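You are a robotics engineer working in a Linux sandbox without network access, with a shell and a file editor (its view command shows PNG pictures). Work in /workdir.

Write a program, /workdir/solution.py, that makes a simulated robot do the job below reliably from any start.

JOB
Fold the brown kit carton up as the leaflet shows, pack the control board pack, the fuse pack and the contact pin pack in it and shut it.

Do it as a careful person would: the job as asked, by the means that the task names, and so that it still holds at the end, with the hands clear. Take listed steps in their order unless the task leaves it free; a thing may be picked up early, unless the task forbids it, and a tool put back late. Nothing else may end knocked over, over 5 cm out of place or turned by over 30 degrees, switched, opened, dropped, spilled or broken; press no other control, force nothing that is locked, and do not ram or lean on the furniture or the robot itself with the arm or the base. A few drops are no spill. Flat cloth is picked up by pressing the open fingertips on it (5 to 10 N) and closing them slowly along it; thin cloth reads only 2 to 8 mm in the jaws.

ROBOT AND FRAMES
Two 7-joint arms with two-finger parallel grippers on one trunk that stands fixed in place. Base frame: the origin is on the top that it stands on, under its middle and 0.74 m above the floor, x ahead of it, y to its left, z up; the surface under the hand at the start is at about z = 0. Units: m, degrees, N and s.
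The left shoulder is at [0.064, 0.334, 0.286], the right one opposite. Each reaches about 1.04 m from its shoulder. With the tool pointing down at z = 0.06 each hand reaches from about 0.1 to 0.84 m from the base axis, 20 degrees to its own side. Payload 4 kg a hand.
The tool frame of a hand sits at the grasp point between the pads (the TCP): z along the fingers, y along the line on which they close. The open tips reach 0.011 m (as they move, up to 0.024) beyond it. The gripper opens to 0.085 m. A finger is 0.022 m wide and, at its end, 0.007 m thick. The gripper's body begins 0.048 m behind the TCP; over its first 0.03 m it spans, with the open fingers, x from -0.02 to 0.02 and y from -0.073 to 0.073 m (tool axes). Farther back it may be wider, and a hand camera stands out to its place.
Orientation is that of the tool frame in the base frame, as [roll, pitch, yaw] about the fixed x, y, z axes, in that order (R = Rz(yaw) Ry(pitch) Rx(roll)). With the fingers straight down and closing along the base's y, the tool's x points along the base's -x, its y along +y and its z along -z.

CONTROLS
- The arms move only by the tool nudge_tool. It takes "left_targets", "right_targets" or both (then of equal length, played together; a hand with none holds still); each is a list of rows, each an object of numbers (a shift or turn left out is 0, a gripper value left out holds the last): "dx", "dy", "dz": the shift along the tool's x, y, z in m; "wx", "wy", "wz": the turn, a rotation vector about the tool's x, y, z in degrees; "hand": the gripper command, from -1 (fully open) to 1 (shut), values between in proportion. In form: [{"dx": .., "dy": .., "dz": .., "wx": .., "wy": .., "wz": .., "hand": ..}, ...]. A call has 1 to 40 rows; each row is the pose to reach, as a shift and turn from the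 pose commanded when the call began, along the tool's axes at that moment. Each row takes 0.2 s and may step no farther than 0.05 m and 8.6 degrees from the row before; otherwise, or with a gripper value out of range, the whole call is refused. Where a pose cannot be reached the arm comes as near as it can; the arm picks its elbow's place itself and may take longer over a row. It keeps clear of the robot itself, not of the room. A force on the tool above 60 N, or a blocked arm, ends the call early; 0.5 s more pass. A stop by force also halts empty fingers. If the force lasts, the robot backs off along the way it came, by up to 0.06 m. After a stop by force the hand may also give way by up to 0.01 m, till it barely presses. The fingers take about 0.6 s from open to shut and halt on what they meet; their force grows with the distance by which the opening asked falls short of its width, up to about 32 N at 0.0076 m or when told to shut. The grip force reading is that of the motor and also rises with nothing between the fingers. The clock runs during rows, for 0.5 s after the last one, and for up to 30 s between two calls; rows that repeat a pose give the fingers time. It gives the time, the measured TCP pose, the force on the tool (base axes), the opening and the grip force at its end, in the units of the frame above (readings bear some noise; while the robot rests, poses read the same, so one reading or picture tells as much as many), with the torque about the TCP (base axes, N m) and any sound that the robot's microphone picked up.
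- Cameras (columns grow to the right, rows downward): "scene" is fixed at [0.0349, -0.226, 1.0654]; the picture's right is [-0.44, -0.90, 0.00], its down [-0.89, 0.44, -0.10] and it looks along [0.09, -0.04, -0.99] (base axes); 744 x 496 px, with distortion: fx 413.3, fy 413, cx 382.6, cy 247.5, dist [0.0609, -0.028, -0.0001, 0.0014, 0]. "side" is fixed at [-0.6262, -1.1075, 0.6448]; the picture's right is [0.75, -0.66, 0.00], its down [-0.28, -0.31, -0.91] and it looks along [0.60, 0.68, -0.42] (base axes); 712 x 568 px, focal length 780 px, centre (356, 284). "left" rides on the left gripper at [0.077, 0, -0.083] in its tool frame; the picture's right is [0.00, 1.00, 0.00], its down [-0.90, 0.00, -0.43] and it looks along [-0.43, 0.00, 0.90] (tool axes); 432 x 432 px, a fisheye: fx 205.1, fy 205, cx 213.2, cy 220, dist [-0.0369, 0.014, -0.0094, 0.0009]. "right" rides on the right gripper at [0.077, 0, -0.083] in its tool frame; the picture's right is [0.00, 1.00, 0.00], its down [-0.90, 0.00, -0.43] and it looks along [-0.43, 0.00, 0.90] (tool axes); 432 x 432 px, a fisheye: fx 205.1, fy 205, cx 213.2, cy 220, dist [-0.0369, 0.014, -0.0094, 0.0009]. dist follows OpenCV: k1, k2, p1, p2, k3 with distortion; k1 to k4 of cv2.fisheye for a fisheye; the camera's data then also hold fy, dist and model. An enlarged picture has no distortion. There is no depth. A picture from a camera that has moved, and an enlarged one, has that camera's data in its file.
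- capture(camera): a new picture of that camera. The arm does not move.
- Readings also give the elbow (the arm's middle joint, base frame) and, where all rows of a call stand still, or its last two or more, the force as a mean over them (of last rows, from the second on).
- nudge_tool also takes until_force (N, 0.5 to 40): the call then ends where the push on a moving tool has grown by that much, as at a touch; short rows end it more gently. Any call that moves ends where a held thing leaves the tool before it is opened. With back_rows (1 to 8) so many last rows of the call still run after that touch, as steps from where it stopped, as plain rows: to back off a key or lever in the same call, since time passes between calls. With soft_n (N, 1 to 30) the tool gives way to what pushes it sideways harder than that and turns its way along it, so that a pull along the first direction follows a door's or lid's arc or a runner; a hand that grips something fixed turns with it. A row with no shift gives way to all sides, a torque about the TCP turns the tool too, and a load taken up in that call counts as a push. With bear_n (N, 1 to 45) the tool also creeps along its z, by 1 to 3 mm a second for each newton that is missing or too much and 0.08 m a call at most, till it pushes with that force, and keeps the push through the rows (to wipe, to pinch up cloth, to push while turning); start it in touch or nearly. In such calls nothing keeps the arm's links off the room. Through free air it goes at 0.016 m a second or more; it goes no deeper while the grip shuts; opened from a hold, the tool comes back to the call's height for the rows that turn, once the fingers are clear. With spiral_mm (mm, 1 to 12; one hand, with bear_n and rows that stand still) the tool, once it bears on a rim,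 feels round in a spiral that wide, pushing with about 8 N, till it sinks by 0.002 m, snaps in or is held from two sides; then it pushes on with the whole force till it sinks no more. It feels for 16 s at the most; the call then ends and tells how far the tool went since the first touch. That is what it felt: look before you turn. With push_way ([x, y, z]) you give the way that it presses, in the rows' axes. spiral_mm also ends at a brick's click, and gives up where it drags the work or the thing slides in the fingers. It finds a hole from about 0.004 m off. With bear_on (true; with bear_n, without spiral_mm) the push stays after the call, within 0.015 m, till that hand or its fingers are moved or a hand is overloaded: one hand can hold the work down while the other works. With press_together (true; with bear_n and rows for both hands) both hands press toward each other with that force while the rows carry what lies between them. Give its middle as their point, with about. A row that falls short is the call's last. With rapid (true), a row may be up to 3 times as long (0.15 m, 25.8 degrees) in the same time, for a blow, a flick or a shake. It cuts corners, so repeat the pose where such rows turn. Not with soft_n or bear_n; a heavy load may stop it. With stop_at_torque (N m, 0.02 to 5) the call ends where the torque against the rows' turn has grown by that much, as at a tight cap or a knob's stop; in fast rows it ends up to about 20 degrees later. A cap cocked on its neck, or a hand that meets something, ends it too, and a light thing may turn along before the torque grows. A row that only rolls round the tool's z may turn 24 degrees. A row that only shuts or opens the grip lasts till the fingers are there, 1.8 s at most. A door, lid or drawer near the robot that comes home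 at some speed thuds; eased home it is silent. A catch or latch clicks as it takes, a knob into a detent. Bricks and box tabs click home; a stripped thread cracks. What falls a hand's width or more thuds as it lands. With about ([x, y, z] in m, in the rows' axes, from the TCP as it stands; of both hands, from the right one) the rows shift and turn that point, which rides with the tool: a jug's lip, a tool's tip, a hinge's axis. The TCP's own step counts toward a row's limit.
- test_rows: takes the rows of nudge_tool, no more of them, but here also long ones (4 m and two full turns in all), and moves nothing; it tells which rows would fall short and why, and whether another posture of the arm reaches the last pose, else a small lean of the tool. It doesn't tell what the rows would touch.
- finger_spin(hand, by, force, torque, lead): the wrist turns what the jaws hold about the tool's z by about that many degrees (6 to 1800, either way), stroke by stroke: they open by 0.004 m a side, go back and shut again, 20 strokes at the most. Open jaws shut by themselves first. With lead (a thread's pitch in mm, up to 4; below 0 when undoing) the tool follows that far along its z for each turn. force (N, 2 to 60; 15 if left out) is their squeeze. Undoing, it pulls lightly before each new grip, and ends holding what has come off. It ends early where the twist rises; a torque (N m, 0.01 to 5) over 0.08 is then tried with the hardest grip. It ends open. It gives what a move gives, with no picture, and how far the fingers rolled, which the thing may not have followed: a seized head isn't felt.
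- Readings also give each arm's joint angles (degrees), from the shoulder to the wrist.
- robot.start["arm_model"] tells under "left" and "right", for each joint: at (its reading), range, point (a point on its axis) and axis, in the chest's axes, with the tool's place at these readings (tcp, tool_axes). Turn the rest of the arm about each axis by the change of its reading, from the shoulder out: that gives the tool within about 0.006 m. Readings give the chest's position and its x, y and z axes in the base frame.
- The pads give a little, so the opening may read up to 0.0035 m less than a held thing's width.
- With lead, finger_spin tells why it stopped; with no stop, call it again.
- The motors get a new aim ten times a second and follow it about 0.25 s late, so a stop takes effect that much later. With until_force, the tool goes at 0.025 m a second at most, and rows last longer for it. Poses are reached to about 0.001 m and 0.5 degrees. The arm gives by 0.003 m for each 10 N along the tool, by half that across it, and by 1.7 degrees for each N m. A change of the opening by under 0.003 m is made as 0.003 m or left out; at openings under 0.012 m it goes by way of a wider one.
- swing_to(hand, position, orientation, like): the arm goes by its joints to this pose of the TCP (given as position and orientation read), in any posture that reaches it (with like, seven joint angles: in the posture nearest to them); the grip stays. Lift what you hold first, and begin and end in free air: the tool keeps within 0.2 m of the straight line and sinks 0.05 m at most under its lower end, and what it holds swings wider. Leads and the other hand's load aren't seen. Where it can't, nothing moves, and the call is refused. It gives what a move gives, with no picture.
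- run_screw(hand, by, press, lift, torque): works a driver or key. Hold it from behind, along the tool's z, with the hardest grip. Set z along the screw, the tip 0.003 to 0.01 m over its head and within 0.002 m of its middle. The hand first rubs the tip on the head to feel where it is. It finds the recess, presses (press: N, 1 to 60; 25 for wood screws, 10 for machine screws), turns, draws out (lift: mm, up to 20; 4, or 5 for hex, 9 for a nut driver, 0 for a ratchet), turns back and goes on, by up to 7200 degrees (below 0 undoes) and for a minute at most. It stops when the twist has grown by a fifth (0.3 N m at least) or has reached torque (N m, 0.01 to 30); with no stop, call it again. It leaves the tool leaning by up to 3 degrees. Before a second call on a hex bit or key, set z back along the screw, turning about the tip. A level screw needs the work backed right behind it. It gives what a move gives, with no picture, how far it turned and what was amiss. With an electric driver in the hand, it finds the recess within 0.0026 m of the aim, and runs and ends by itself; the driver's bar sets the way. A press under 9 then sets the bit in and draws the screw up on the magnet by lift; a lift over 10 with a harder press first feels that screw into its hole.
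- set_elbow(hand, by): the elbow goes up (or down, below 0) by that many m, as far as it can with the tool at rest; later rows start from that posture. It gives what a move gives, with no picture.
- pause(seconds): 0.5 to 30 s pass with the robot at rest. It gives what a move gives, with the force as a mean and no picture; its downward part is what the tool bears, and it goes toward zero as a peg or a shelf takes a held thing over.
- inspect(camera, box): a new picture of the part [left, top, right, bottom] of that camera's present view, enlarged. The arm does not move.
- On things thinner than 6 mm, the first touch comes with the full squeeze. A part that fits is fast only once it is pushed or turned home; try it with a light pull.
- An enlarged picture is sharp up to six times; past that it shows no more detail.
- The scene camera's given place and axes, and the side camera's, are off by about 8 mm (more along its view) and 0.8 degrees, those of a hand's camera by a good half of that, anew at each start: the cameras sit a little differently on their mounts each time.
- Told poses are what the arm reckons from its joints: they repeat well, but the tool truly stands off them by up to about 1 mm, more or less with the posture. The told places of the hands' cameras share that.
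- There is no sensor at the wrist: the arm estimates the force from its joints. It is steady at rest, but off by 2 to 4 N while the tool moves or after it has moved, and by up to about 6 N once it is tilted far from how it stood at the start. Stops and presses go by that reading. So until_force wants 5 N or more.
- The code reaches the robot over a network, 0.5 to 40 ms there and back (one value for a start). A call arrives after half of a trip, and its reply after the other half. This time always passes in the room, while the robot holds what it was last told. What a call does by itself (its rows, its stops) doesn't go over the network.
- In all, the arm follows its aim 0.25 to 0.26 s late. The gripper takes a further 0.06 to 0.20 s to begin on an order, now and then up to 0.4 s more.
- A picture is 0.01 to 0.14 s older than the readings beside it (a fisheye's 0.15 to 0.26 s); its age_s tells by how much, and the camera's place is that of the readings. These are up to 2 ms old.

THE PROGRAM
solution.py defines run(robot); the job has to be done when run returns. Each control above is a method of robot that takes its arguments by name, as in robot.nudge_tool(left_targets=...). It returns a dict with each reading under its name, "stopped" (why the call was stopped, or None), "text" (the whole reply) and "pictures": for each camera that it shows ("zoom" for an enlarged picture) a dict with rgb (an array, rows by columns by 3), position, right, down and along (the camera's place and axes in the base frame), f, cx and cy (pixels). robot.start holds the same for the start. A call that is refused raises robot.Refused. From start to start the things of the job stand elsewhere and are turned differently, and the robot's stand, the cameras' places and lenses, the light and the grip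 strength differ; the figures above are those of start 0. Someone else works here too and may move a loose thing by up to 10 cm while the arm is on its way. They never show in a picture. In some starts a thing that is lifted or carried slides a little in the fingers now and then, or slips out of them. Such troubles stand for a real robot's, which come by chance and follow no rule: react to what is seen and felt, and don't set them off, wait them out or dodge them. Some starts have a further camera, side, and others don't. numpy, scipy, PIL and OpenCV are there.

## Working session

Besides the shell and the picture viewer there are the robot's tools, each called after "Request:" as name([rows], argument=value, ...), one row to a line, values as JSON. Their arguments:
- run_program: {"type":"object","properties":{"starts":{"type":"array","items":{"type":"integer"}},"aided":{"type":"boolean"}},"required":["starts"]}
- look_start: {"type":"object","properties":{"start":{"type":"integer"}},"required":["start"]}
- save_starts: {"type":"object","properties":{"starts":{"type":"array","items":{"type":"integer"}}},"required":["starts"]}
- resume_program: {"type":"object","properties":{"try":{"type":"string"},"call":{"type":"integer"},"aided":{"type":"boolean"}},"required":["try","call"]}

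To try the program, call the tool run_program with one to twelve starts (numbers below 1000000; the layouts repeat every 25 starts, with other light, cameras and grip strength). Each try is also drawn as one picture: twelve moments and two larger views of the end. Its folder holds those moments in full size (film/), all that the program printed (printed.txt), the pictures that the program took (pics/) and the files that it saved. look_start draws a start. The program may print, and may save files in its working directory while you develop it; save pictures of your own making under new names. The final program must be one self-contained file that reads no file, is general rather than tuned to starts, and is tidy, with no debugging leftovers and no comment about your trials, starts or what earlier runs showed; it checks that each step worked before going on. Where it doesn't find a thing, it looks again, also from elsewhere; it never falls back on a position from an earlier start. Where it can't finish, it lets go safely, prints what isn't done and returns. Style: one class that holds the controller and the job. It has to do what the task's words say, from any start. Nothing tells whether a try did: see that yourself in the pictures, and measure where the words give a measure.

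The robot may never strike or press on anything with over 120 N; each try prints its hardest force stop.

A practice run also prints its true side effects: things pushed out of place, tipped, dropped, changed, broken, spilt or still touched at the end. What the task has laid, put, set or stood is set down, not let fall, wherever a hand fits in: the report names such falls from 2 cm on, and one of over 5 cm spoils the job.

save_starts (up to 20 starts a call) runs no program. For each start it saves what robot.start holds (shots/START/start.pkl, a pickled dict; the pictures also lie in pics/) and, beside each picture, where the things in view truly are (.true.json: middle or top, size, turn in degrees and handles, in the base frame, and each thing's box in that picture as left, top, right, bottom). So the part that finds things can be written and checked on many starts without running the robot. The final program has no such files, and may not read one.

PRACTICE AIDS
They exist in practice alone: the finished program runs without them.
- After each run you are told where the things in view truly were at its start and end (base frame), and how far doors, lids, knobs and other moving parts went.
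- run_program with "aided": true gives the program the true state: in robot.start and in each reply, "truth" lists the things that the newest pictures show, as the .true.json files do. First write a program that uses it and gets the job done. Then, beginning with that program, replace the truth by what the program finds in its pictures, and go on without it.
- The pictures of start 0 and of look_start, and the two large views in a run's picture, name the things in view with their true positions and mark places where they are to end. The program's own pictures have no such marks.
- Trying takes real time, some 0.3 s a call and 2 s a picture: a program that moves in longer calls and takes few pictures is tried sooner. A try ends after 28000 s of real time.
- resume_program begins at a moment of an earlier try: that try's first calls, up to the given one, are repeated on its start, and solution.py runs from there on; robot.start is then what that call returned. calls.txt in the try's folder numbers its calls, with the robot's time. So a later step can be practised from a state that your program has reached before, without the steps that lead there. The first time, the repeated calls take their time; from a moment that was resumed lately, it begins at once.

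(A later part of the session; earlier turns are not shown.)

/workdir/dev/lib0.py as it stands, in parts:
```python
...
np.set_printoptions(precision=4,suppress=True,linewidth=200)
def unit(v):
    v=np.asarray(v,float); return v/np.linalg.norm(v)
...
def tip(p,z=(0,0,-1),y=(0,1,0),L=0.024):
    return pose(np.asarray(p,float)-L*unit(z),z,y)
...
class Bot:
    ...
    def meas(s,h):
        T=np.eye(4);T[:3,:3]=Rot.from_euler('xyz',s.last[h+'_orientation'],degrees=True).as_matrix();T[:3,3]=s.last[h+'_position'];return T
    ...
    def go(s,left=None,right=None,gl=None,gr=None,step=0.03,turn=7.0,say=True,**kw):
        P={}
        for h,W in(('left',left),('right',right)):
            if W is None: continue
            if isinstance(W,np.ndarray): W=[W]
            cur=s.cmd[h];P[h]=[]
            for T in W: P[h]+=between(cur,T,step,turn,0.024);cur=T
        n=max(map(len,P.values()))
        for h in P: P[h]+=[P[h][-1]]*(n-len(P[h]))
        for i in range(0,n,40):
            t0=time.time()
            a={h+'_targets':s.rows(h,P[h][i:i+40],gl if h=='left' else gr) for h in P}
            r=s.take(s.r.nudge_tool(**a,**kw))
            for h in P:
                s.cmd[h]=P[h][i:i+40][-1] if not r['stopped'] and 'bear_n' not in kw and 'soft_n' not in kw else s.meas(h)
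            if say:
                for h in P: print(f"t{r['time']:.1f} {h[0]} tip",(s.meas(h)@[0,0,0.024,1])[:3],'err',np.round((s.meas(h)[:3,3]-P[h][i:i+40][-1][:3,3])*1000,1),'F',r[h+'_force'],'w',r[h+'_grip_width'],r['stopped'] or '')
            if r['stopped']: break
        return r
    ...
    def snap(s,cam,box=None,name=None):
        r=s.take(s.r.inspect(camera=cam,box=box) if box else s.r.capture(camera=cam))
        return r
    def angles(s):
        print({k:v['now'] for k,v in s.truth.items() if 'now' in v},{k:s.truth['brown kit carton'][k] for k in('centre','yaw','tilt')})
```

Request:
run_program(starts=[5], aided=true)

```text
start 5: the program ran to its end; ended at 6 s after 6 calls; force stops 0; side effects: kit is still touched; picture: runs/005_start5/film.png
truly, at the start (base frame, m): brown kit carton middle [0.224, -0.134, 0.002], turned -3.0 degrees; control board pack middle [0.197, 0.263, 0.01], turned 39.0 degrees; brown kit carton inside top [0.224, -0.132, 0.003], turned -3.0 degrees; fuse pack middle [0.318, 0.268, 0.009], turned -61.0 degrees; contact pin pack middle [0.278, -0.442, 0.009], turned 5.0 degrees; brown kit carton right lid wing middle [0.34, 0.059, 0.002], turned to 0.0 degrees (shut 90.0, open 0.0); brown kit carton right back ear middle [0.344, -0.04, 0.002], turned to 0.0 degrees (shut 90.0, open 0.0); brown kit carton right front ear middle [0.333, -0.243, 0.002], turned to -0.0 degrees (shut 90.0, open 0.0); brown kit carton right side middle [0.339, -0.14, 0.002], turned to 0.0 degrees (shut 90.0, open 0.0); brown kit carton lid middle [0.234, 0.062, 0.002], turned to 0.0 degrees (shut 90.0, open 0.0); brown kit carton back wall middle [0.229, -0.034, 0.002], turned to -0.0 degrees (shut 90.0, open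 0.0); brown kit carton lid flap middle [0.239, 0.153, 0.002], turned to 0.0 degrees (shut 90.0, open 0.0); brown kit carton inner wall middle [0.215, -0.289, 0.002], turned to 0.0 degrees (shut 90.0, open 0.0); brown kit carton wall top middle [0.217, -0.262, 0.002], turned to -0.0 degrees (shut 90.0, open 0.0); brown kit carton front wall middle [0.218, -0.235, 0.002], turned to -0.0 degrees (shut 90.0, open 0.0); brown kit carton left lid wing middle [0.129, 0.071, 0.002], turned to 0.0 degrees (shut 90.0, open 0.0)
truly, at the end (base frame, m): brown kit carton middle [0.224, -0.135, 0.002], turned -3.0 degrees; control board pack middle [0.197, 0.263, 0.01], turned 39.0 degrees; brown kit carton inside top [0.224, -0.134, 0.003], turned -3.0 degrees; fuse pack middle [0.318, 0.268, 0.009], turned -61.0 degrees; contact pin pack middle [0.278, -0.442, 0.009], turned 5.0 degrees; brown kit carton back wall middle [0.23, -0.035, 0.002], turned to 0.1 degrees (shut 90.0, open 0.0); brown kit carton left back ear middle [0.114, -0.029, 0.002], turned to 0.1 degrees (shut 90.0, open 0.0); brown kit carton left side middle [0.108, -0.129, 0.002], turned to 0.1 degrees (shut 90.0, open 0.0); brown kit carton right side middle [0.339, -0.142, 0.002], turned to 0.0 degrees (shut 90.0, open 0.0); brown kit carton lid middle [0.235, 0.06, 0.002], turned to -0.1 degrees (shut 90.0, open 0.0); brown kit carton right back ear middle [0.345, -0.042, 0.002], turned to 0.0 degrees (shut 90.0, open 0.0); brown kit carton left lid wing middle [0.13, 0.069, 0.002], turned to 0.0 degrees (shut 90.0, open 0.0); brown kit carton right front ear middle [0.334, -0.244, 0.002], turned to -0.0 degrees (shut 90.0, open 0.0); brown kit carton front wall middle [0.218, -0.236, 0.002], turned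 to 0.0 degrees (shut 90.0, open 0.0); brown kit carton left front ear middle [0.103, -0.231, 0.002], turned to -0.0 degrees (shut 90.0, open 0.0); brown kit carton right lid wing middle [0.34, 0.058, 0.002], turned to -0.0 degrees (shut 90.0, open 0.0)
truly, parts that move: brown kit carton right lid wing turns from 90 (shut) to 0 (open) degrees: 0 at the start, 0 to 0 on the way, -0 at the end; brown kit carton right back ear turns from 90 (shut) to 0 (open) degrees: 0 at the start, 0 to 0 on the way, 0 at the end; brown kit carton right front ear turns from 90 (shut) to 0 (open) degrees: -0 at the start, -0 to -0 on the way, -0 at the end; brown kit carton right side turns from 90 (shut) to 0 (open) degrees: 0 at the start, 0 to 0 on the way, 0 at the end; brown kit carton lid turns from 90 (shut) to 0 (open) degrees: 0 at the start, -0.1 to 0 on the way, -0.1 at the end; brown kit carton back wall turns from 90 (shut) to 0 (open) degrees: -0 at the start, -0 to 0.1 on the way, 0.1 at the end; brown kit carton lid flap turns from 90 (shut) to 0 (open) degrees: 0 at the start, 0 to 0 on the way, 0 at the end; brown kit carton inner wall turns from 90 (shut) to 0 (open) degrees: 0 at the start, 0 to 0 on the way, 0 at the end
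696741104126 time: 5.4
left_position: [0.1995, -0.0691, 0.0258]
left_orientation: [-153.4, 0.0, 179.9]
left_force: [0.6, 1.5, 1.8]
left_moment: [-0.21, 0.0, 0.03]
left_grip_width: 0.0
left_grasp_force: 22.1
left_joint angles: [45.1, 41.3, -22.4, 134.7, -4.3, -17.1, 125.3]
left_elbow: [0.259, 0.139, 0.604]
right_position: [0.3775, -0.1471, 0.123]
right_orientation: [163.2, -0.3, 179.9]
right_force: [-0.5, -0.4, -1.3]
right_moment: [0.17, -0.01, 0.08]
right_grip_width: 0.0
right_grasp_force: 22.6
right_joint angles: [-32.3, 47.6, -76.5, 122.4, 50.0, 43.4, 108.5]
right_elbow: [0.313, -0.502, 0.5741]
left joints allow a turn about the tool's z of: [130.0, -360.0]
chest position: [-0.0001, 0.0001, 0.2858]
chest axes: [[1.0, 0.0, 0.0], [0.0, 1.0, 0.0], [0.0, 0.0, 1.0]]
stopped in row 5 (left hand): the force on the tool changed by as much as was asked; the commanded pose now lies on the row's line, as far along as the tool got
{'right lid wing': 0.0, 'right back ear': 0.0, 'right front ear': -0.0, 'right side': 0.0, 'lid': -0.0, 'back wall': 0.0, 'lid flap': 0.0, 'inner wall': 0.0, 'wall top': -0.0, 'front wall': -0.0, 'left lid wing': 0.0, 'left back ear': 0.1, 'left side': 0.0, 'left front ear': -0.0} {'centre': [0.224, -0.134, 0.002], 'yaw': -3.0, 'tilt': 0}
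t6.1 l tip [ 0.1997 -0.0811  0.0039] err [ 0.2 -1.3 -0.4] F [-0.5, 2.8, 8.2] w 0.0 
time: 6.1
left_position: [0.1997, -0.0704, 0.0254]
left_orientation: [-153.4, 0.1, 179.8]
left_force: [-0.5, 2.8, 8.2]
left_still pressing with: 15
left_moment: [-0.06, 0.01, 0.13]
left_grip_width: 0.0
left_grasp_force: 22.1
left_joint angles: [45.2, 41.4, -22.3, 134.5, -4.3, -17.1, 125.3]
left_elbow: [0.259, 0.1379, 0.6029]
right_position: [0.3775, -0.1471, 0.123]
right_orientation: [163.2, -0.3, 179.9]
right_force: [-0.4, -0.5, -1.2]
right_moment: [0.17, 0.0, 0.09]
right_grip_width: 0.0
right_grasp_force: 21.6
right_joint angles: [-32.3, 47.6, -76.5, 122.4, 50.0, 43.4, 108.5]
right_elbow: [0.313, -0.502, 0.5741]
left joints allow a turn about the tool's z of: [130.0, -360.0]
chest position: [-0.0001, 0.0001, 0.2858]
chest axes: [[1.0, 0.0, 0.0001], [0.0, 1.0, 0.0], [-0.0001, 0.0, 1.0]]
{'right lid wing': -0.0, 'right back ear': 0.0, 'right front ear': -0.0, 'right side': 0.0, 'lid': -0.1, 'back wall': 0.1, 'lid flap': 0.0, 'inner wall': 0.0, 'wall top': -0.0, 'front wall': 0.0, 'left lid wing': 0.0, 'left back ear': 0.1, 'left side': 0.1, 'left front ear': -0.0} {'centre': [0.224, -0.135, 0.002], 'yaw': -3.0, 'tilt': 0}
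```

```bash
cd /workdir; head -30 runs/005_start5/printed.txt | cut -c1-400; ls runs/005_start5/pics runs/005_start5/film
```

```text
t2.8 l tip [ 0.1997 -0.0798  0.1   ] err [-0.3  0.2  0. ] F [0.1, -0.8, -0.5] w 0.0 
t2.8 r tip [ 0.3773 -0.1401  0.1   ] err [-0.6 -0.1  0. ] F [-0.6, -0.5, -1.3] w 0.0 
2.826613426208496 time: 2.8
left_position: [0.1997, -0.0691, 0.1215]
left_orientation: [-153.4, 0.1, 179.9]
left_force: [0.1, -0.8, -0.5]
left_moment: [0.12, 0.08, 0.1]
left_grip_width: 0.0
left_grasp_force: 22.1
left_joint angles: [39.4, 24.3, -28.4, 131.0, -4.4, 3.3, 121.1]
left_elbow: [0.195, 0.2269, 0.671]
right_position: [0.3774, -0.147, 0.123]
right_orientation: [163.2, -0.3, 179.9]
right_force: [-0.6, -0.5, -1.3]
right_moment: [0.21, -0.02, 0.07]
right_grip_width: 0.0
right_grasp_force: 22.0
right_joint angles: [-32.3, 47.6, -76.4, 122.4, 50.0, 43.4, 108.4]
right_elbow: [0.314, -0.5021, 0.574]
left joints allow a turn about the tool's z of: [140.0, -360.0]
right joints allow a turn about the tool's z of: [360.0, -90.0]
chest position: [-0.0001, 0.0001, 0.2858]
chest axes: [[1.0, 0.0, 0.0], [0.0, 1.0, 0.0], [0.0, 0.0, 1.0]] ['stopped', 'text', 'time', 'left_position', 'left_orientation', 'left_force', 'left_moment', 'left_grip_width', 'left_grasp_force', 'left_joint angles', 'left_elbow', 'right_position', 'right_orientation', 'right_force', 'right_moment', 'right_grip_width', 'right_grasp_force', 'right_joint angles', 'right_elbow', "left joints allow a
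t3.9 l tip [ 0.2005 -0.0803  0.0195] err [ 0.5 -0.3 -0.5] F [-0.2, -1.1, -0.7] w 0.0 
t5.4 l tip [ 0.1995 -0.0798  0.0043] err [-0.5  0.2  9.3] F [0.6, 1.5, 1.8] w 0.0 stopped in row 5 (left hand): the force on the tool changed by as much as was asked; the commanded pose now lies on the row's line, as far along as the tool got
3.364696741104126 time: 5.4
left_position: [0.1995, -0.0691, 0.0258]
left_orientation: [-153.4, 0.0, 179.9]
left_force: [0.6, 1.5, 1.8]
left_moment: [-0.21, 0.0, 0.03]
runs/005_start5/film:
00_0s.png
01_0s.png
02_5s.png
03_5s.png
04_5s.png
05_5s.png
06_6s.png
07_6s.png
08_6s.png
09_6s.png
10_6s.png
11_6s.png

runs/005_start5/pics:
000_left.json
000_left.png
000_right.json
000_right.png
000_scene.json
000_scene.png
000_side.json
000_side.png
006_scene.json
006_scene.png
007_side.json
007_side.png
```

View /workdir/runs/005_start5/film.png

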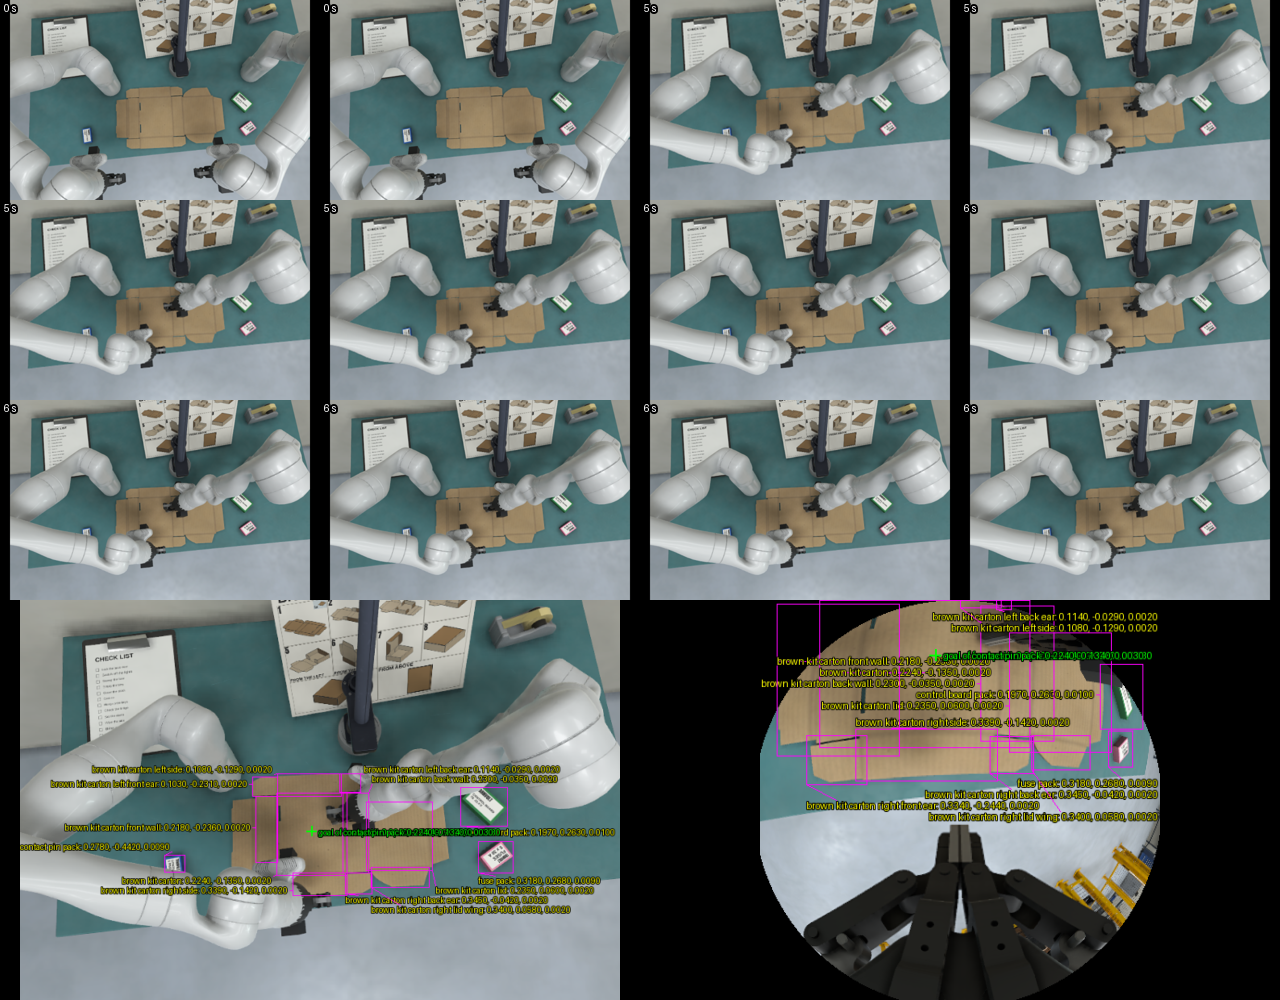

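```bash
cd /workdir; python3 - <<'E'
s=open('dev/lib0.py').read()
s=s.replace("def unit(v):","_LOG=open('log.txt','w')\ndef print(*a):\n    _LOG.write(' '.join(map(str,a))+'\\n');_LOG.flush()\ndef unit(v):",1)
s=s.replace("r['stopped'] or '')","(r['stopped'] or '')[:70],s.extra(r))")
s+='''    def extra(s,r):
        return [l for l in r['text'].split('\\n') if not l.startswith(('time','left_','right_','chest','left joints','right joints','stopped in'))] or ''
'''
s=s.replace("print({k:v['now'] for k,v in s.truth.items() if 'now' in v}","print({k:v['now'] for k,v in s.truth.items() if abs(v.get('now',0))>0.5}")
open('dev/lib0.py','w').write(s)
E
cat > dev/e1.py <<'E'
def run(robot):
    b=Bot(robot)
    ZL=(0.0,-0.5,-1)
    r=b.go(left=tip((0.22,-0.10,0.10),ZL,(0,1,0)),right=tip((0.382,-0.14,0.10),(-0.0,0.0,-1),(0,1,0)),gl=1,gr=1)
    r=b.go(left=tip((0.22,-0.10,0.02),ZL,(0,1,0)))
    r=b.go(left=tip((0.22,-0.10,-0.005),ZL,(0,1,0)),until_force=8,step=0.005)
    r=b.go(left=[b.cmd['left']]*5,bear_n=20,bear_on=True)
    a=np.radians(-3.0); ex=np.array([np.cos(a),np.sin(a),0]);ey=np.array([-np.sin(a),np.cos(a),0]);ez=np.array([0,0,1.])
    piv=np.array([0.315,-0.140,0.0])
    r=b.go(right=tip(piv+ex*0.067+ez*0.01,-ez,ey))
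    r=b.go(right=tip(piv+ex*0.067-ez*0.01,-ez,ey),until_force=6,step=0.005)
    z0=b.meas('right')[2,3]-0.024+0.0008
    r=b.go(right=tip(piv+ex*0.067+ez*z0,-ez,ey))
    for x in (0.063,0.061,0.059,0.058,0.057):
        r=b.go(right=[tip(piv+ex*x+ez*z0,-ez,ey)]*3)
    for th in (5,10,15,20,30,45,60,75,90):
        t=np.radians(th);R=0.046
        r=b.go(right=[tip(piv+ex*(0.011+R*np.cos(t))+ez*(z0+R*np.sin(t)*(1 if th<25 else 0.7)),-ez,ey)]*2,step=0.005)
        if th in(10,20,45,90): b.snap('right');b.angles()
    b.snap('side')
    r=b.go(right=[tip(piv+ex*0.06+ez*0.04,-ez,ey)]*2,step=0.01)
    b.snap('right');b.angles()
    robot.pause(seconds=10)
    b.snap('right');b.angles()
E
cat dev/lib0.py dev/e1.py > solution.py
```

```text
(no output)
```

Request:
run_program(starts=[5], aided=true)

```text
start 5: the program ran to its end; ended at 38 s after 30 calls; force stops 0; side effects: kit is still touched; picture: runs/006_start5/film.png
truly, at the start (base frame, m): brown kit carton middle [0.224, -0.134, 0.002], turned -3.0 degrees; control board pack middle [0.197, 0.263, 0.01], turned 39.0 degrees; brown kit carton inside top [0.224, -0.132, 0.003], turned -3.0 degrees; fuse pack middle [0.318, 0.268, 0.009], turned -61.0 degrees; contact pin pack middle [0.278, -0.442, 0.009], turned 5.0 degrees; brown kit carton right lid wing middle [0.34, 0.059, 0.002], turned to 0.0 degrees (shut 90.0, open 0.0); brown kit carton right back ear middle [0.344, -0.04, 0.002], turned to 0.0 degrees (shut 90.0, open 0.0); brown kit carton right front ear middle [0.333, -0.243, 0.002], turned to -0.0 degrees (shut 90.0, open 0.0); brown kit carton right side middle [0.339, -0.14, 0.002], turned to 0.0 degrees (shut 90.0, open 0.0); brown kit carton lid middle [0.234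, 0.062, 0.002], turned to 0.0 degrees (shut 90.0, open 0.0); brown kit carton back wall middle [0.229, -0.034, 0.002], turned to -0.0 degrees (shut 90.0, open 0.0); brown kit carton lid flap middle [0.239, 0.153, 0.002], turned to 0.0 degrees (shut 90.0, open 0.0); brown kit carton inner wall middle [0.215, -0.289, 0.002], turned to 0.0 degrees (shut 90.0, open 0.0); brown kit carton wall top middle [0.217, -0.262, 0.002], turned to -0.0 degrees (shut 90.0, open 0.0); brown kit carton front wall middle [0.218, -0.235, 0.002], turned to -0.0 degrees (shut 90.0, open 0.0); brown kit carton left lid wing middle [0.129, 0.071, 0.002], turned to 0.0 degrees (shut 90.0, open 0.0)
truly, at the end (base frame, m): brown kit carton middle [0.224, -0.139, 0.002], turned -3.0 degrees; control board pack middle [0.197, 0.263, 0.01], turned 39.0 degrees; brown kit carton inside top [0.224, -0.138, 0.003], turned -3.0 degrees; fuse pack middle [0.318, 0.268, 0.009], turned -61.0 degrees; contact pin pack middle [0.278, -0.442, 0.009], turned 5.0 degrees; brown kit carton back wall middle [0.23, -0.039, 0.002], turned to 0.1 degrees (shut 90.0, open 0.0); brown kit carton right side middle [0.339, -0.146, 0.002], turned to 0.1 degrees (shut 90.0, open 0.0); brown kit carton right back ear middle [0.345, -0.046, 0.002], turned to 0.1 degrees (shut 90.0, open 0.0); brown kit carton left side middle [0.108, -0.133, 0.002], turned to 0.1 degrees (shut 90.0, open 0.0); brown kit carton left back ear middle [0.114, -0.033, 0.002], turned to 0.1 degrees (shut 90.0, open 0.0); brown kit carton right front ear middle [0.333, -0.248, 0.002], turned to -0.0 degrees (shut 90.0, open 0.0); brown kit carton front wall middle [0.218, -0.24, 0.002], turned to 0.1 degrees (shut 90.0, open 0.0); brown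 kit carton lid middle [0.235, 0.057, 0.002], turned to -0.1 degrees (shut 90.0, open 0.0); brown kit carton wall top middle [0.216, -0.267, 0.002], turned to -0.0 degrees (shut 90.0, open 0.0); brown kit carton left front ear middle [0.103, -0.235, 0.002], turned to -0.0 degrees (shut 90.0, open 0.0); brown kit carton left lid wing middle [0.13, 0.066, 0.002], turned to -0.0 degrees (shut 90.0, open 0.0)
truly, parts that move: brown kit carton right lid wing turns from 90 (shut) to 0 (open) degrees: 0 at the start, 0 to 0 on the way, 0 at the end; brown kit carton right back ear turns from 90 (shut) to 0 (open) degrees: 0 at the start, 0 to 0.1 on the way, 0.1 at the end; brown kit carton right front ear turns from 90 (shut) to 0 (open) degrees: -0 at the start, -0 to -0 on the way, -0 at the end; brown kit carton right side turns from 90 (shut) to 0 (open) degrees: 0 at the start, 0 to 8.5 on the way, 0.1 at the end; brown kit carton lid turns from 90 (shut) to 0 (open) degrees: 0 at the start, -0.1 to 0 on the way, -0.1 at the end; brown kit carton back wall turns from 90 (shut) to 0 (open) degrees: -0 at the start, -0 to 0.1 on the way, 0.1 at the end; brown kit carton lid flap turns from 90 (shut) to 0 (open) degrees: 0 at the start, 0 to 0 on the way, 0 at the end; brown kit carton inner wall turns from 90 (shut) to 0 (open) degrees: 0 at the start, 0 to 0 on the way, 0 at the end
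```

```bash
cd /workdir; cat $(ls -d runs/* | tail -1)/log.txt
```

```text
t2.8 l tip [ 0.2198 -0.1001  0.0997] err [-0.2 -0.2 -0.3] F [0.0, -1.1, -0.6] w 0.0  
t2.8 r tip [ 0.3817 -0.1398  0.1004] err [-0.2  0.3  0.4] F [-0.7, 0.5, -0.8] w 0.0  
t4.0 l tip [ 0.2198 -0.0999  0.0197] err [-0.2  0.1 -0.3] F [-0.2, -0.4, -0.4] w 0.0  
t5.7 l tip [ 0.2201 -0.0999  0.0046] err [0.1 0.1 9.6] F [-1.0, 1.1, 2.2] w 0.0 stopped in row 5 (left hand): the force on the tool changed by as much 
t7.2 l tip [ 0.2208 -0.1035  0.0036] err [ 0.6 -3.6 -1. ] F [-0.3, 6.8, 19.1] w 0.0  
t8.5 r tip [ 0.3809 -0.1438  0.0103] err [-1.  -0.2  0.3] F [-0.1, 0.1, -0.3] w 0.0  
t9.9 r tip [ 0.3813 -0.1441 -0.0001] err [-0.6 -0.6  9.9] F [-0.7, -0.4, 1.0] w 0.0 stopped in row 4 (right hand): the force on the tool changed by as muc 
t10.6 r tip [ 0.3814 -0.1427  0.0009] err [-0.5  0.8  0.2] F [-0.8, -0.1, -0.4] w 0.0  
t11.7 r tip [ 0.3783 -0.1429  0.001 ] err [0.4 0.4 0.3] F [-0.5, 0.0, -0.3] w 0.0  
t12.8 r tip [ 0.3762 -0.1425  0.001 ] err [0.3 0.7 0.3] F [-1.0, 0.3, -0.4] w 0.0  
t13.9 r tip [ 0.3748 -0.1425  0.001 ] err [0.9 0.6 0.3] F [1.6, -0.5, -0.4] w 0.0  
t15.1 r tip [ 0.3748 -0.1426  0.0013] err [1.8 0.4 0.6] F [3.5, -0.8, -0.2] w 0.0  
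t16.2 r tip [ 0.3748 -0.1428  0.0009] err [2.7 0.3 0.2] F [4.9, -1.2, 0.2] w 0.0  
t17.1 r tip [ 0.3744 -0.143   0.0048] err [2.5 0.1 0.1] F [4.4, -0.9, -1.2] w 0.0  
t18.0 r tip [ 0.3737 -0.1433  0.008 ] err [ 2.3 -0.3 -0.7] F [4.8, -0.6, -2.2] w 0.0  
{'right side': 8.5} {'centre': [0.224, -0.139, 0.002], 'yaw': -3.0, 'tilt': 0}
t19.0 r tip [ 0.3706 -0.1427  0.0123] err [ 0.2  0.2 -0.3] F [-0.5, 0.2, -0.2] w 0.0  
t19.9 r tip [ 0.3689 -0.1426  0.0169] err [-0.3  0.2  0.5] F [-0.4, 0.2, -1.3] w 0.0  
{} {'centre': [0.224, -0.139, 0.002], 'yaw': -3.0, 'tilt': 0}
t20.9 r tip [ 0.3659 -0.142   0.0169] err [0.1 0.7 0.1] F [-0.3, 0.2, -0.5] w 0.0  
t22.0 r tip [ 0.3582 -0.1415  0.0235] err [-0.3  0.8  0. ] F [-0.5, 0.2, -0.5] w 0.0  
{} {'centre': [0.224, -0.139, 0.002], 'yaw': -3.0, 'tilt': 0}
t23.3 r tip [ 0.3487 -0.1415  0.0283] err [-0.3  0.3 -0.3] F [-0.4, 0.9, -1.4] w 0.0  
t24.6 r tip [ 0.338  -0.1405  0.0316] err [ 0.1  0.7 -0.2] F [-0.6, 0.8, -2.0] w 0.0  
t25.9 r tip [ 0.326  -0.1403  0.033 ] err [0.  0.3 0.1] F [-1.0, 0.0, -1.4] w 0.0  
{} {'centre': [0.224, -0.139, 0.002], 'yaw': -3.0, 'tilt': 0}
t27.7 r tip [ 0.3745 -0.1427  0.0399] err [-0.4  0.4 -0.1] F [-1.0, 1.0, -0.3] w 0.0  
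{} {'centre': [0.224, -0.139, 0.002], 'yaw': -3.0, 'tilt': 0}
{} {'centre': [0.224, -0.139, 0.002], 'yaw': -3.0, 'tilt': 0}
```

```bash
cd /workdir; cat > dev/e1.py <<'E'
def run(robot):
    b=Bot(robot)
    ZL=(0.0,-0.3,-1)
    r=b.go(left=tip((0.21,-0.10,0.10),ZL,(0,1,0)),right=tip((0.382,-0.14,0.10),(-0.0,0.0,-1),(0,1,0)),gl=1,gr=1)
    r=b.go(left=tip((0.21,-0.10,0.02),ZL,(0,1,0)))
    r=b.go(left=tip((0.21,-0.10,-0.006),ZL,(0,1,0)),step=0.005)
    a=np.radians(-3.0); ex=np.array([np.cos(a),np.sin(a),0]);ey=np.array([-np.sin(a),np.cos(a),0]);ez=np.array([0,0,1.])
    piv=np.array([0.315,-0.140,0.0015])
    for d in (0.005,0.008,0.011):
        print('preload',d)
        r=b.go(right=[tip(piv+ex*0.067+ez*0.02,-ez,ey),tip(piv+ex*0.067-ez*0.0017,-ez,ey)],step=0.01)
        R=0.0485-d
        P=lambda th:tip(piv+ex*(0.011+R*np.cos(np.radians(th))+0.0017*np.sin(np.radians(th)))+ez*(R*np.sin(np.radians(th))-0.0017*np.cos(np.radians(th))),-ez,ey)
        r=b.go(right=[P(0)]*3,step=0.004)
        for th in (10,20,30,45):
            r=b.go(right=[P(th-6),P(th-3),P(th),P(th)],step=0.004)
            b.snap('right');b.angles()
            if b.truth['right side']['now']<3: break
        else: break
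    b.snap('side')
    r=b.go(right=[tip(piv+ex*0.07+ez*0.04,-ez,ey)]*2,step=0.01)
    b.snap('right');b.angles()
    robot.pause(seconds=10)
    b.snap('right');b.angles()
E
cat dev/lib0.py dev/e1.py > solution.py
```

```text
(no output)
```

Request:
run_program(starts=[5], aided=true)

```text
start 5: the program ran to its end; ended at 34 s after 24 calls; force stops 0; side effects: kit is still touched; picture: runs/007_start5/film.png
truly, at the start (base frame, m): brown kit carton middle [0.224, -0.134, 0.002], turned -3.0 degrees; control board pack middle [0.197, 0.263, 0.01], turned 39.0 degrees; brown kit carton inside top [0.224, -0.132, 0.003], turned -3.0 degrees; fuse pack middle [0.318, 0.268, 0.009], turned -61.0 degrees; contact pin pack middle [0.278, -0.442, 0.009], turned 5.0 degrees; brown kit carton right lid wing middle [0.34, 0.059, 0.002], turned to 0.0 degrees (shut 90.0, open 0.0); brown kit carton right back ear middle [0.344, -0.04, 0.002], turned to 0.0 degrees (shut 90.0, open 0.0); brown kit carton right front ear middle [0.333, -0.243, 0.002], turned to -0.0 degrees (shut 90.0, open 0.0); brown kit carton right side middle [0.339, -0.14, 0.002], turned to 0.0 degrees (shut 90.0, open 0.0); brown kit carton lid middle [0.234, 0.062, 0.002], turned to 0.0 degrees (shut 90.0, open 0.0); brown kit carton back wall middle [0.229, -0.034, 0.002], turned to -0.0 degrees (shut 90.0, open 0.0); brown kit carton lid flap middle [0.239, 0.153, 0.002], turned to 0.0 degrees (shut 90.0, open 0.0); brown kit carton inner wall middle [0.215, -0.289, 0.002], turned to 0.0 degrees (shut 90.0, open 0.0); brown kit carton wall top middle [0.217, -0.262, 0.002], turned to -0.0 degrees (shut 90.0, open 0.0); brown kit carton front wall middle [0.218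, -0.235, 0.002], turned to -0.0 degrees (shut 90.0, open 0.0); brown kit carton left lid wing middle [0.129, 0.071, 0.002], turned to 0.0 degrees (shut 90.0, open 0.0)
truly, at the end (base frame, m): brown kit carton middle [0.222, -0.136, 0.002], turned -4.0 degrees; control board pack middle [0.197, 0.263, 0.01], turned 39.0 degrees; brown kit carton inside top [0.222, -0.134, 0.003], turned -4.0 degrees; fuse pack middle [0.318, 0.268, 0.009], turned -61.0 degrees; contact pin pack middle [0.278, -0.442, 0.009], turned 5.0 degrees; brown kit carton back wall middle [0.228, -0.035, 0.002], turned to 0.1 degrees (shut 90.0, open 0.0); brown kit carton right side middle [0.336, -0.143, 0.007], turned to 13.7 degrees (shut 90.0, open 0.0); brown kit carton left side middle [0.106, -0.128, 0.002], turned to 0.1 degrees (shut 90.0, open 0.0); brown kit carton left back ear middle [0.113, -0.028, 0.002], turned to 0.1 degrees (shut 90.0, open 0.0); brown kit carton right back ear middle [0.343, -0.043, 0.007], turned to 0.1 degrees (shut 90.0, open 0.0); brown kit carton right front ear middle [0.329, -0.246, 0.007], turned to -0.0 degrees (shut 90.0, open 0.0); brown kit carton front wall middle [0.215, -0.236, 0.002], turned to -0.0 degrees (shut 90.0, open 0.0); brown kit carton lid middle [0.234, 0.06, 0.002], turned to -0.1 degrees (shut 90.0, open 0.0); brown kit carton wall top middle [0.213, -0.264, 0.002], turned to -0.0 degrees (shut 90.0, open 0.0); brown kit carton left front ear middle [0.1, -0.23, 0.002], turned to -0.0 degrees (shut 90.0, open 0.0); brown kit carton left lid wing middle [0.129, 0.07, 0.002], turned to 0.0 degrees (shut 90.0, open 0.0)
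truly, parts that move: brown kit carton right lid wing turns from 90 (shut) to 0 (open) degrees: 0 at the start, 0 to 0 on the way, 0 at the end; brown kit carton right back ear turns from 90 (shut) to 0 (open) degrees: 0 at the start, 0 to 0.1 on the way, 0.1 at the end; brown kit carton right front ear turns from 90 (shut) to 0 (open) degrees: -0 at the start, -0 to -0 on the way, -0 at the end; brown kit carton right side turns from 90 (shut) to 0 (open) degrees: 0 at the start, 0 to 38.1 on the way, 13.7 at the end; brown kit carton lid turns from 90 (shut) to 0 (open) degrees: 0 at the start, -0.1 to 0 on the way, -0.1 at the end; brown kit carton back wall turns from 90 (shut) to 0 (open) degrees: -0 at the start, -0 to 0.1 on the way, 0.1 at the end; brown kit carton lid flap turns from 90 (shut) to 0 (open) degrees: 0 at the start, 0 to 0 on the way, 0 at the end; brown kit carton inner wall turns from 90 (shut) to 0 (open) degrees: 0 at the start, 0 to 0 on the way, 0 at the end
```

```bash
cd /workdir; cat $(ls -d runs/* | tail -1)/log.txt
```

```text
t2.7 l tip [ 0.2099 -0.1001  0.1003] err [-0.2 -0.1  0.3] F [-0.2, -0.9, -0.6] w 0.0  
t2.7 r tip [ 0.3817 -0.1397  0.1005] err [-0.2  0.3  0.5] F [-0.8, 0.6, -0.8] w 0.0  
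t3.9 l tip [ 0.2099 -0.0999  0.0196] err [-0.1  0.1 -0.4] F [-0.5, -0.7, -1.0] w 0.0  
t5.6 l tip [ 0.2102 -0.0999  0.0027] err [0.1 0.2 8.7] F [-1.6, 5.4, 19.5] w 0.0  
preload 0.005
t8.3 r tip [ 0.3815 -0.1438 -0.0001] err [-0.3 -0.3  0.1] F [-0.2, 1.0, 0.0] w 0.0  
t10.0 r tip [ 0.3738 -0.1435  0.0007] err [ 4.2 -0.5  0.9] F [7.2, -0.9, -0.5] w 0.0  
t11.3 r tip [ 0.3729 -0.1438  0.0071] err [ 3.6 -0.9 -0.3] F [6.5, -1.4, -2.6] w 0.0  
{'right side': 8.4} {'centre': [0.223, -0.135, 0.002], 'yaw': -3.0, 'tilt': 0}
t12.7 r tip [ 0.3666 -0.143   0.0151] err [-0.8 -0.3  0.3] F [-0.4, 0.1, -0.9] w 0.0  
{} {'centre': [0.223, -0.135, 0.002], 'yaw': -3.0, 'tilt': 0}
preload 0.008
t14.2 r tip [ 0.381  -0.1433  0.    ] err [-0.8  0.2  0.2] F [0.9, 0.5, -0.4] w 0.0  
t15.9 r tip [ 0.3719 -0.144   0.0008] err [ 5.2 -1.2  1. ] F [10.9, -1.6, -0.8] w 0.0  
t17.3 r tip [ 0.3712 -0.144   0.0075] err [ 4.8 -1.2  0.6] F [10.0, -2.2, -2.3] w 0.0  
{'right side': 8.8} {'centre': [0.222, -0.135, 0.002], 'yaw': -4.0, 'tilt': 0}
t18.6 r tip [ 0.3699 -0.1434  0.014 ] err [ 5.  -0.7  0.2] F [9.0, -2.1, -2.1] w 0.0  
{'right side': 16.1} {'centre': [0.222, -0.136, 0.002], 'yaw': -4.0, 'tilt': 0}
t20.0 r tip [ 0.367  -0.1434  0.0214] err [ 4.8 -0.8  1.1] F [9.9, -0.9, -1.4] w 0.0  
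{'right side': 25.3} {'centre': [0.221, -0.136, 0.002], 'yaw': -4.0, 'tilt': 0}
t21.5 r tip [ 0.3612 -0.1432  0.0306] err [ 5.1 -1.   1.7] F [10.1, -1.1, 1.9] w 0.0  
{'right side': 38.1} {'centre': [0.221, -0.136, 0.002], 'yaw': -4.0, 'tilt': 0}
t23.1 r tip [ 0.3843 -0.1433  0.0416] err [-0.5  0.4  0.1] F [-0.6, 0.6, -1.9] w 0.0  
{'right side': 13.7} {'centre': [0.221, -0.136, 0.002], 'yaw': -4.0, 'tilt': 0}
{'right side': 13.7} {'centre': [0.222, -0.136, 0.002], 'yaw': -4.0, 'tilt': 0}
```

```bash
cd /workdir; ls . runs dev
cat > dev/e1.py <<'E'
def run(robot):
    b=Bot(robot)
    a=np.radians(-3.5); ex=np.array([np.cos(a),np.sin(a),0]);ey=np.array([-np.sin(a),np.cos(a),0]);ez=np.array([0,0,1.])
    piv=np.array([0.3125,-0.1415,0.0015])
    b.cmd['left'][2,3]-=0.0087
    def P(th,R=0.03,off=0.0015):
        t=np.radians(th); c=piv+R*(ex*np.cos(t)+ez*np.sin(t))+off*(ex*np.sin(t)-ez*np.cos(t))
        return c
    r=b.go(right=[tip(piv+ex*0.075+ez*0.02,-ez,ey),tip(piv+ex*0.075+ez*0.002,-ez,ey),tip(piv+ex*0.03+ez*0.002,-ez,ey)],step=0.01)
    b.snap('right');b.angles()
    r=b.go(right=[tip(piv+ex*0.03+ez*0.03,-ez,ey)],step=0.01)
    for th in (75,90,105,115,125,140):
        r=b.go(right=[tip(P(th,0.035)+ex*0.011,-ez,ey)]*3,step=0.005)
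        b.snap('right');b.angles()
        r=b.go(right=[tip(P(th-45,0.035)+ex*0.02,-ez,ey)]*3,step=0.01)
        b.snap('right');b.angles()
    b.snap('side')
    robot.pause(seconds=30)
    b.snap('right');b.angles()
E
cat dev/lib0.py dev/e1.py > solution.py; cat runs/007_start5/calls.txt | tail -8
```

```text
.:
dev
pics
runs
shots
solution.py
start0

dev:
e1.py
lib0.py
s1.png
s2.png
sheet.py

runs:
002_start1
004_start18
005_start5
006_start5
007_start5
17 20.0 s capture
18 21.5 s nudge_tool
19 21.5 s capture
20 21.6 s capture
21 23.1 s nudge_tool
22 23.1 s capture
23 33.6 s pause
24 33.6 s capture
```

Request:
resume_program(try="runs/007_start5", call=22, aided=true)

```text
start 5: the program ran to its end; ended at 83 s after 30 calls; force stops 0; side effects: kit is still touched; picture: runs/008_start5/film.png
truly, at the start (base frame, m): brown kit carton middle [0.224, -0.134, 0.002], turned -3.0 degrees; control board pack middle [0.197, 0.263, 0.01], turned 39.0 degrees; brown kit carton inside top [0.224, -0.132, 0.003], turned -3.0 degrees; fuse pack middle [0.318, 0.268, 0.009], turned -61.0 degrees; contact pin pack middle [0.278, -0.442, 0.009], turned 5.0 degrees; brown kit carton right lid wing middle [0.34, 0.059, 0.002], turned to 0.0 degrees (shut 90.0, open 0.0); brown kit carton right back ear middle [0.344, -0.04, 0.002], turned to 0.0 degrees (shut 90.0, open 0.0); brown kit carton right front ear middle [0.333, -0.243, 0.002], turned to -0.0 degrees (shut 90.0, open 0.0); brown kit carton right side middle [0.339, -0.14, 0.002], turned to 0.0 degrees (shut 90.0, open 0.0); brown kit carton lid middle [0.234, 0.062, 0.002], turned to 0.0 degrees (shut 90.0, open 0.0); brown kit carton back wall middle [0.229, -0.034, 0.002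], turned to -0.0 degrees (shut 90.0, open 0.0); brown kit carton lid flap middle [0.239, 0.153, 0.002], turned to 0.0 degrees (shut 90.0, open 0.0); brown kit carton inner wall middle [0.215, -0.289, 0.002], turned to 0.0 degrees (shut 90.0, open 0.0); brown kit carton wall top middle [0.217, -0.262, 0.002], turned to -0.0 degrees (shut 90.0, open 0.0); brown kit carton front wall middle [0.218, -0.235, 0.002], turned to -0.0 degrees (shut 90.0, open 0.0); brown kit carton left lid wing middle [0.129, 0.071, 0.002], turned to 0.0 degrees (shut 90.0, open 0.0)
truly, at the end (base frame, m): brown kit carton middle [0.212, -0.135, 0.002], turned -5.0 degrees; control board pack middle [0.197, 0.263, 0.01], turned 39.0 degrees; brown kit carton inside top [0.212, -0.133, 0.003], turned -5.0 degrees; fuse pack middle [0.318, 0.268, 0.009], turned -61.0 degrees; contact pin pack middle [0.278, -0.442, 0.009], turned 5.0 degrees; brown kit carton right side middle [0.324, -0.145, 0.013], turned to 29.0 degrees (shut 90.0, open 0.0); brown kit carton back wall middle [0.221, -0.034, 0.002], turned to 0.2 degrees (shut 90.0, open 0.0); brown kit carton right back ear middle [0.333, -0.045, 0.013], turned to 0.0 degrees (shut 90.0, open 0.0); brown kit carton right front ear middle [0.315, -0.247, 0.013], turned to -0.0 degrees (shut 90.0, open 0.0); brown kit carton left side middle [0.096, -0.125, 0.002], turned to 0.3 degrees (shut 90.0, open 0.0); brown kit carton left back ear middle [0.105, -0.025, 0.002], turned to 0.3 degrees (shut 90.0, open 0.0); brown kit carton front wall middle [0.203, -0.235, 0.002], turned to 0.2 degrees (shut 90.0, open 0.0); brown kit carton lid middle [0.229, 0.061, 0.002], turned to -0.2 degrees (shut 90.0, open 0.0); brown kit carton wall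 top middle [0.2, -0.263, 0.002], turned to 0.0 degrees (shut 90.0, open 0.0); brown kit carton left front ear middle [0.087, -0.227, 0.002], turned to -0.0 degrees (shut 90.0, open 0.0); brown kit carton left lid wing middle [0.124, 0.073, 0.002], turned to -0.0 degrees (shut 90.0, open 0.0)
truly, parts that move: brown kit carton right lid wing turns from 90 (shut) to 0 (open) degrees: 0 at the start, 0 to 0 on the way, 0 at the end; brown kit carton right back ear turns from 90 (shut) to 0 (open) degrees: 0 at the start, 0 to 0.1 on the way, 0 at the end; brown kit carton right front ear turns from 90 (shut) to 0 (open) degrees: -0 at the start, -0 to -0 on the way, -0 at the end; brown kit carton right side turns from 90 (shut) to 0 (open) degrees: 0 at the start, 0 to 62 on the way, 29 at the end; brown kit carton lid turns from 90 (shut) to 0 (open) degrees: 0 at the start, -0.2 to 0 on the way, -0.2 at the end; brown kit carton back wall turns from 90 (shut) to 0 (open) degrees: -0 at the start, -0 to 0.2 on the way, 0.2 at the end; brown kit carton lid flap turns from 90 (shut) to 0 (open) degrees: 0 at the start, 0 to 0 on the way, 0 at the end; brown kit carton inner wall turns from 90 (shut) to 0 (open) degrees: 0 at the start, 0 to 0 on the way, 0 at the end
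```

```bash
cd /workdir; cat $(ls -d runs/* | tail -1)/log.txt
```

```text
t25.6 r tip [ 0.3549 -0.1465  0.0078] err [11.8 -3.   4.3] F [18.4, -4.9, 3.7] w 0.0  
{'right side': 19.2} {'centre': [0.208, -0.134, 0.001], 'yaw': -5.0, 'tilt': 0}
t26.8 r tip [ 0.3439 -0.1445  0.0311] err [ 1.3 -1.1 -0.4] F [2.7, 0.1, -3.2] w 0.0  
t28.1 r tip [ 0.3377 -0.1442  0.0364] err [ 3.4 -1.3  1.5] F [5.7, -0.3, 1.1] w 0.0  
{'right side': 56.2} {'centre': [0.208, -0.134, 0.002], 'yaw': -5.0, 'tilt': 0}
t29.9 r tip [ 0.364  -0.1449  0.0181] err [ 0.4 -0.3  0.4] F [-0.3, 0.7, -0.6] w 0.0  
{'right side': 25.8} {'centre': [0.21, -0.134, 0.002], 'yaw': -5.0, 'tilt': 0}
t32.6 r tip [ 0.3334 -0.1431  0.0437] err [ 7.9 -0.7  7.2] F [13.2, -2.3, 15.5] w 0.0  
{'right side': 62.0} {'centre': [0.21, -0.134, 0.001], 'yaw': -5.0, 'tilt': 0}
t34.4 r tip [ 0.3586 -0.1451  0.0253] err [ 0.3 -0.8  0.1] F [0.1, 0.7, -1.2] w 0.0  
{'right side': 29.0} {'centre': [0.21, -0.134, 0.002], 'yaw': -5.0, 'tilt': 0}
t37.1 r tip [ 0.3164 -0.1423  0.036 ] err [ 0.4 -0.6  0.3] F [0.1, -0.1, -1.1] w 0.0  
{'right side': 29.0} {'centre': [0.21, -0.134, 0.002], 'yaw': -5.0, 'tilt': 0}
t38.9 r tip [ 0.3513 -0.1445  0.0312] err [-0.  -0.6  0.1] F [-0.2, 1.2, -0.2] w 0.0  
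{'right side': 29.0} {'centre': [0.21, -0.134, 0.002], 'yaw': -5.0, 'tilt': 0}
t41.6 r tip [ 0.3108 -0.1417  0.0344] err [ 0.6 -0.3  0.5] F [0.9, 0.3, -1.4] w 0.0  
{'right side': 29.0} {'centre': [0.211, -0.134, 0.002], 'yaw': -5.0, 'tilt': 0}
t43.4 r tip [ 0.3464 -0.1442  0.0344] err [ 0.5 -0.7  0.5] F [-0.2, 0.6, -1.0] w 0.0  
{'right side': 29.0} {'centre': [0.211, -0.135, 0.002], 'yaw': -5.0, 'tilt': 0}
t46.1 r tip [ 0.3056 -0.1418  0.0317] err [ 0.8 -0.8  0.7] F [0.8, 1.2, 0.2] w 0.0  
{'right side': 29.0} {'centre': [0.211, -0.135, 0.002], 'yaw': -5.0, 'tilt': 0}
t47.9 r tip [ 0.3406 -0.1442  0.0363] err [ 0.5 -1.   0.6] F [-0.9, 0.3, -0.3] w 0.0  
{'right side': 29.0} {'centre': [0.211, -0.135, 0.002], 'yaw': -5.0, 'tilt': 0}
t50.6 r tip [ 0.2985 -0.1415  0.0257] err [ 0.7 -0.9  0.6] F [0.9, 0.0, 0.3] w 0.0  
{'right side': 29.0} {'centre': [0.211, -0.135, 0.002], 'yaw': -5.0, 'tilt': 0}
t52.4 r tip [ 0.3309 -0.1429  0.037 ] err [-0.1 -0.3  0.5] F [-0.7, 0.1, -0.4] w 0.0  
{'right side': 29.0} {'centre': [0.211, -0.135, 0.002], 'yaw': -5.0, 'tilt': 0}
{'right side': 29.0} {'centre': [0.212, -0.135, 0.002], 'yaw': -5.0, 'tilt': 0}
```

```bash
cd /workdir
cat > dev/e1.py <<'E'
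def run(robot):
    b=Bot(robot)
    ZL=(0.0,-0.3,-1)
    r=b.go(left=tip((0.19,-0.12,0.10),ZL,(0,1,0)),right=tip((0.382,-0.14,0.10),(-0.0,0.0,-1),(0,1,0)),gl=1,gr=1)
    r=b.go(left=tip((0.19,-0.12,0.02),ZL,(0,1,0)))
    r=b.go(left=tip((0.19,-0.12,-0.010),ZL,(0,1,0)),step=0.005)
    a=np.radians(-3.0); ex=np.array([np.cos(a),np.sin(a),0]);ey=np.array([-np.sin(a),np.cos(a),0]);ez=np.array([0,0,1.])
    piv=np.array([0.315,-0.140,0.0015])
    r=b.go(right=[tip(piv+ex*0.067+ez*0.02,-ez,ey),tip(piv+ex*0.067-ez*0.0017,-ez,ey)],step=0.01)
    R=0.0485-0.009
    P=lambda th:tip(piv+ex*(0.011+R*np.cos(np.radians(th))+0.0017*np.sin(np.radians(th)))+ez*(R*np.sin(np.radians(th))-0.0017*np.cos(np.radians(th))),-ez,ey)
    r=b.go(right=[P(0)]*2+[P(t) for t in range(3,61,3)],step=0.004)
    b.snap('right');b.angles()
    r=b.go(right=[tip(piv+ex*0.065+ez*0.04,-ez,ey),tip(piv+ex*0.065+ez*0.012,-ez,ey)],step=0.01)
    b.snap('right');b.angles()
    def Q(th):
        t=np.radians(th);L=0.048
        if th<=90: c=piv+L*(ex*np.cos(t)+ez*np.sin(t))-ez*0.007
        else: c=piv+0.041*(ex*np.cos(t)+ez*np.sin(t))
        return tip(c+0.0015*(ex*np.sin(t)-ez*np.cos(t))+ex*0.011,-ez,ey)
    for th in (90,110,130,150,175):
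        r=b.go(right=[Q(t) for t in range(25,th+1,5)]+[Q(th)])
        b.snap('right');b.angles()
        if th==130: b.snap('side')
        r=b.go(right=[Q(t) for t in range(th,24,-10)])
        b.snap('right');b.angles()
    robot.pause(seconds=30)
    b.snap('right');b.angles()
E
cat dev/lib0.py dev/e1.py > solution.py
```

```text
(no output)
```

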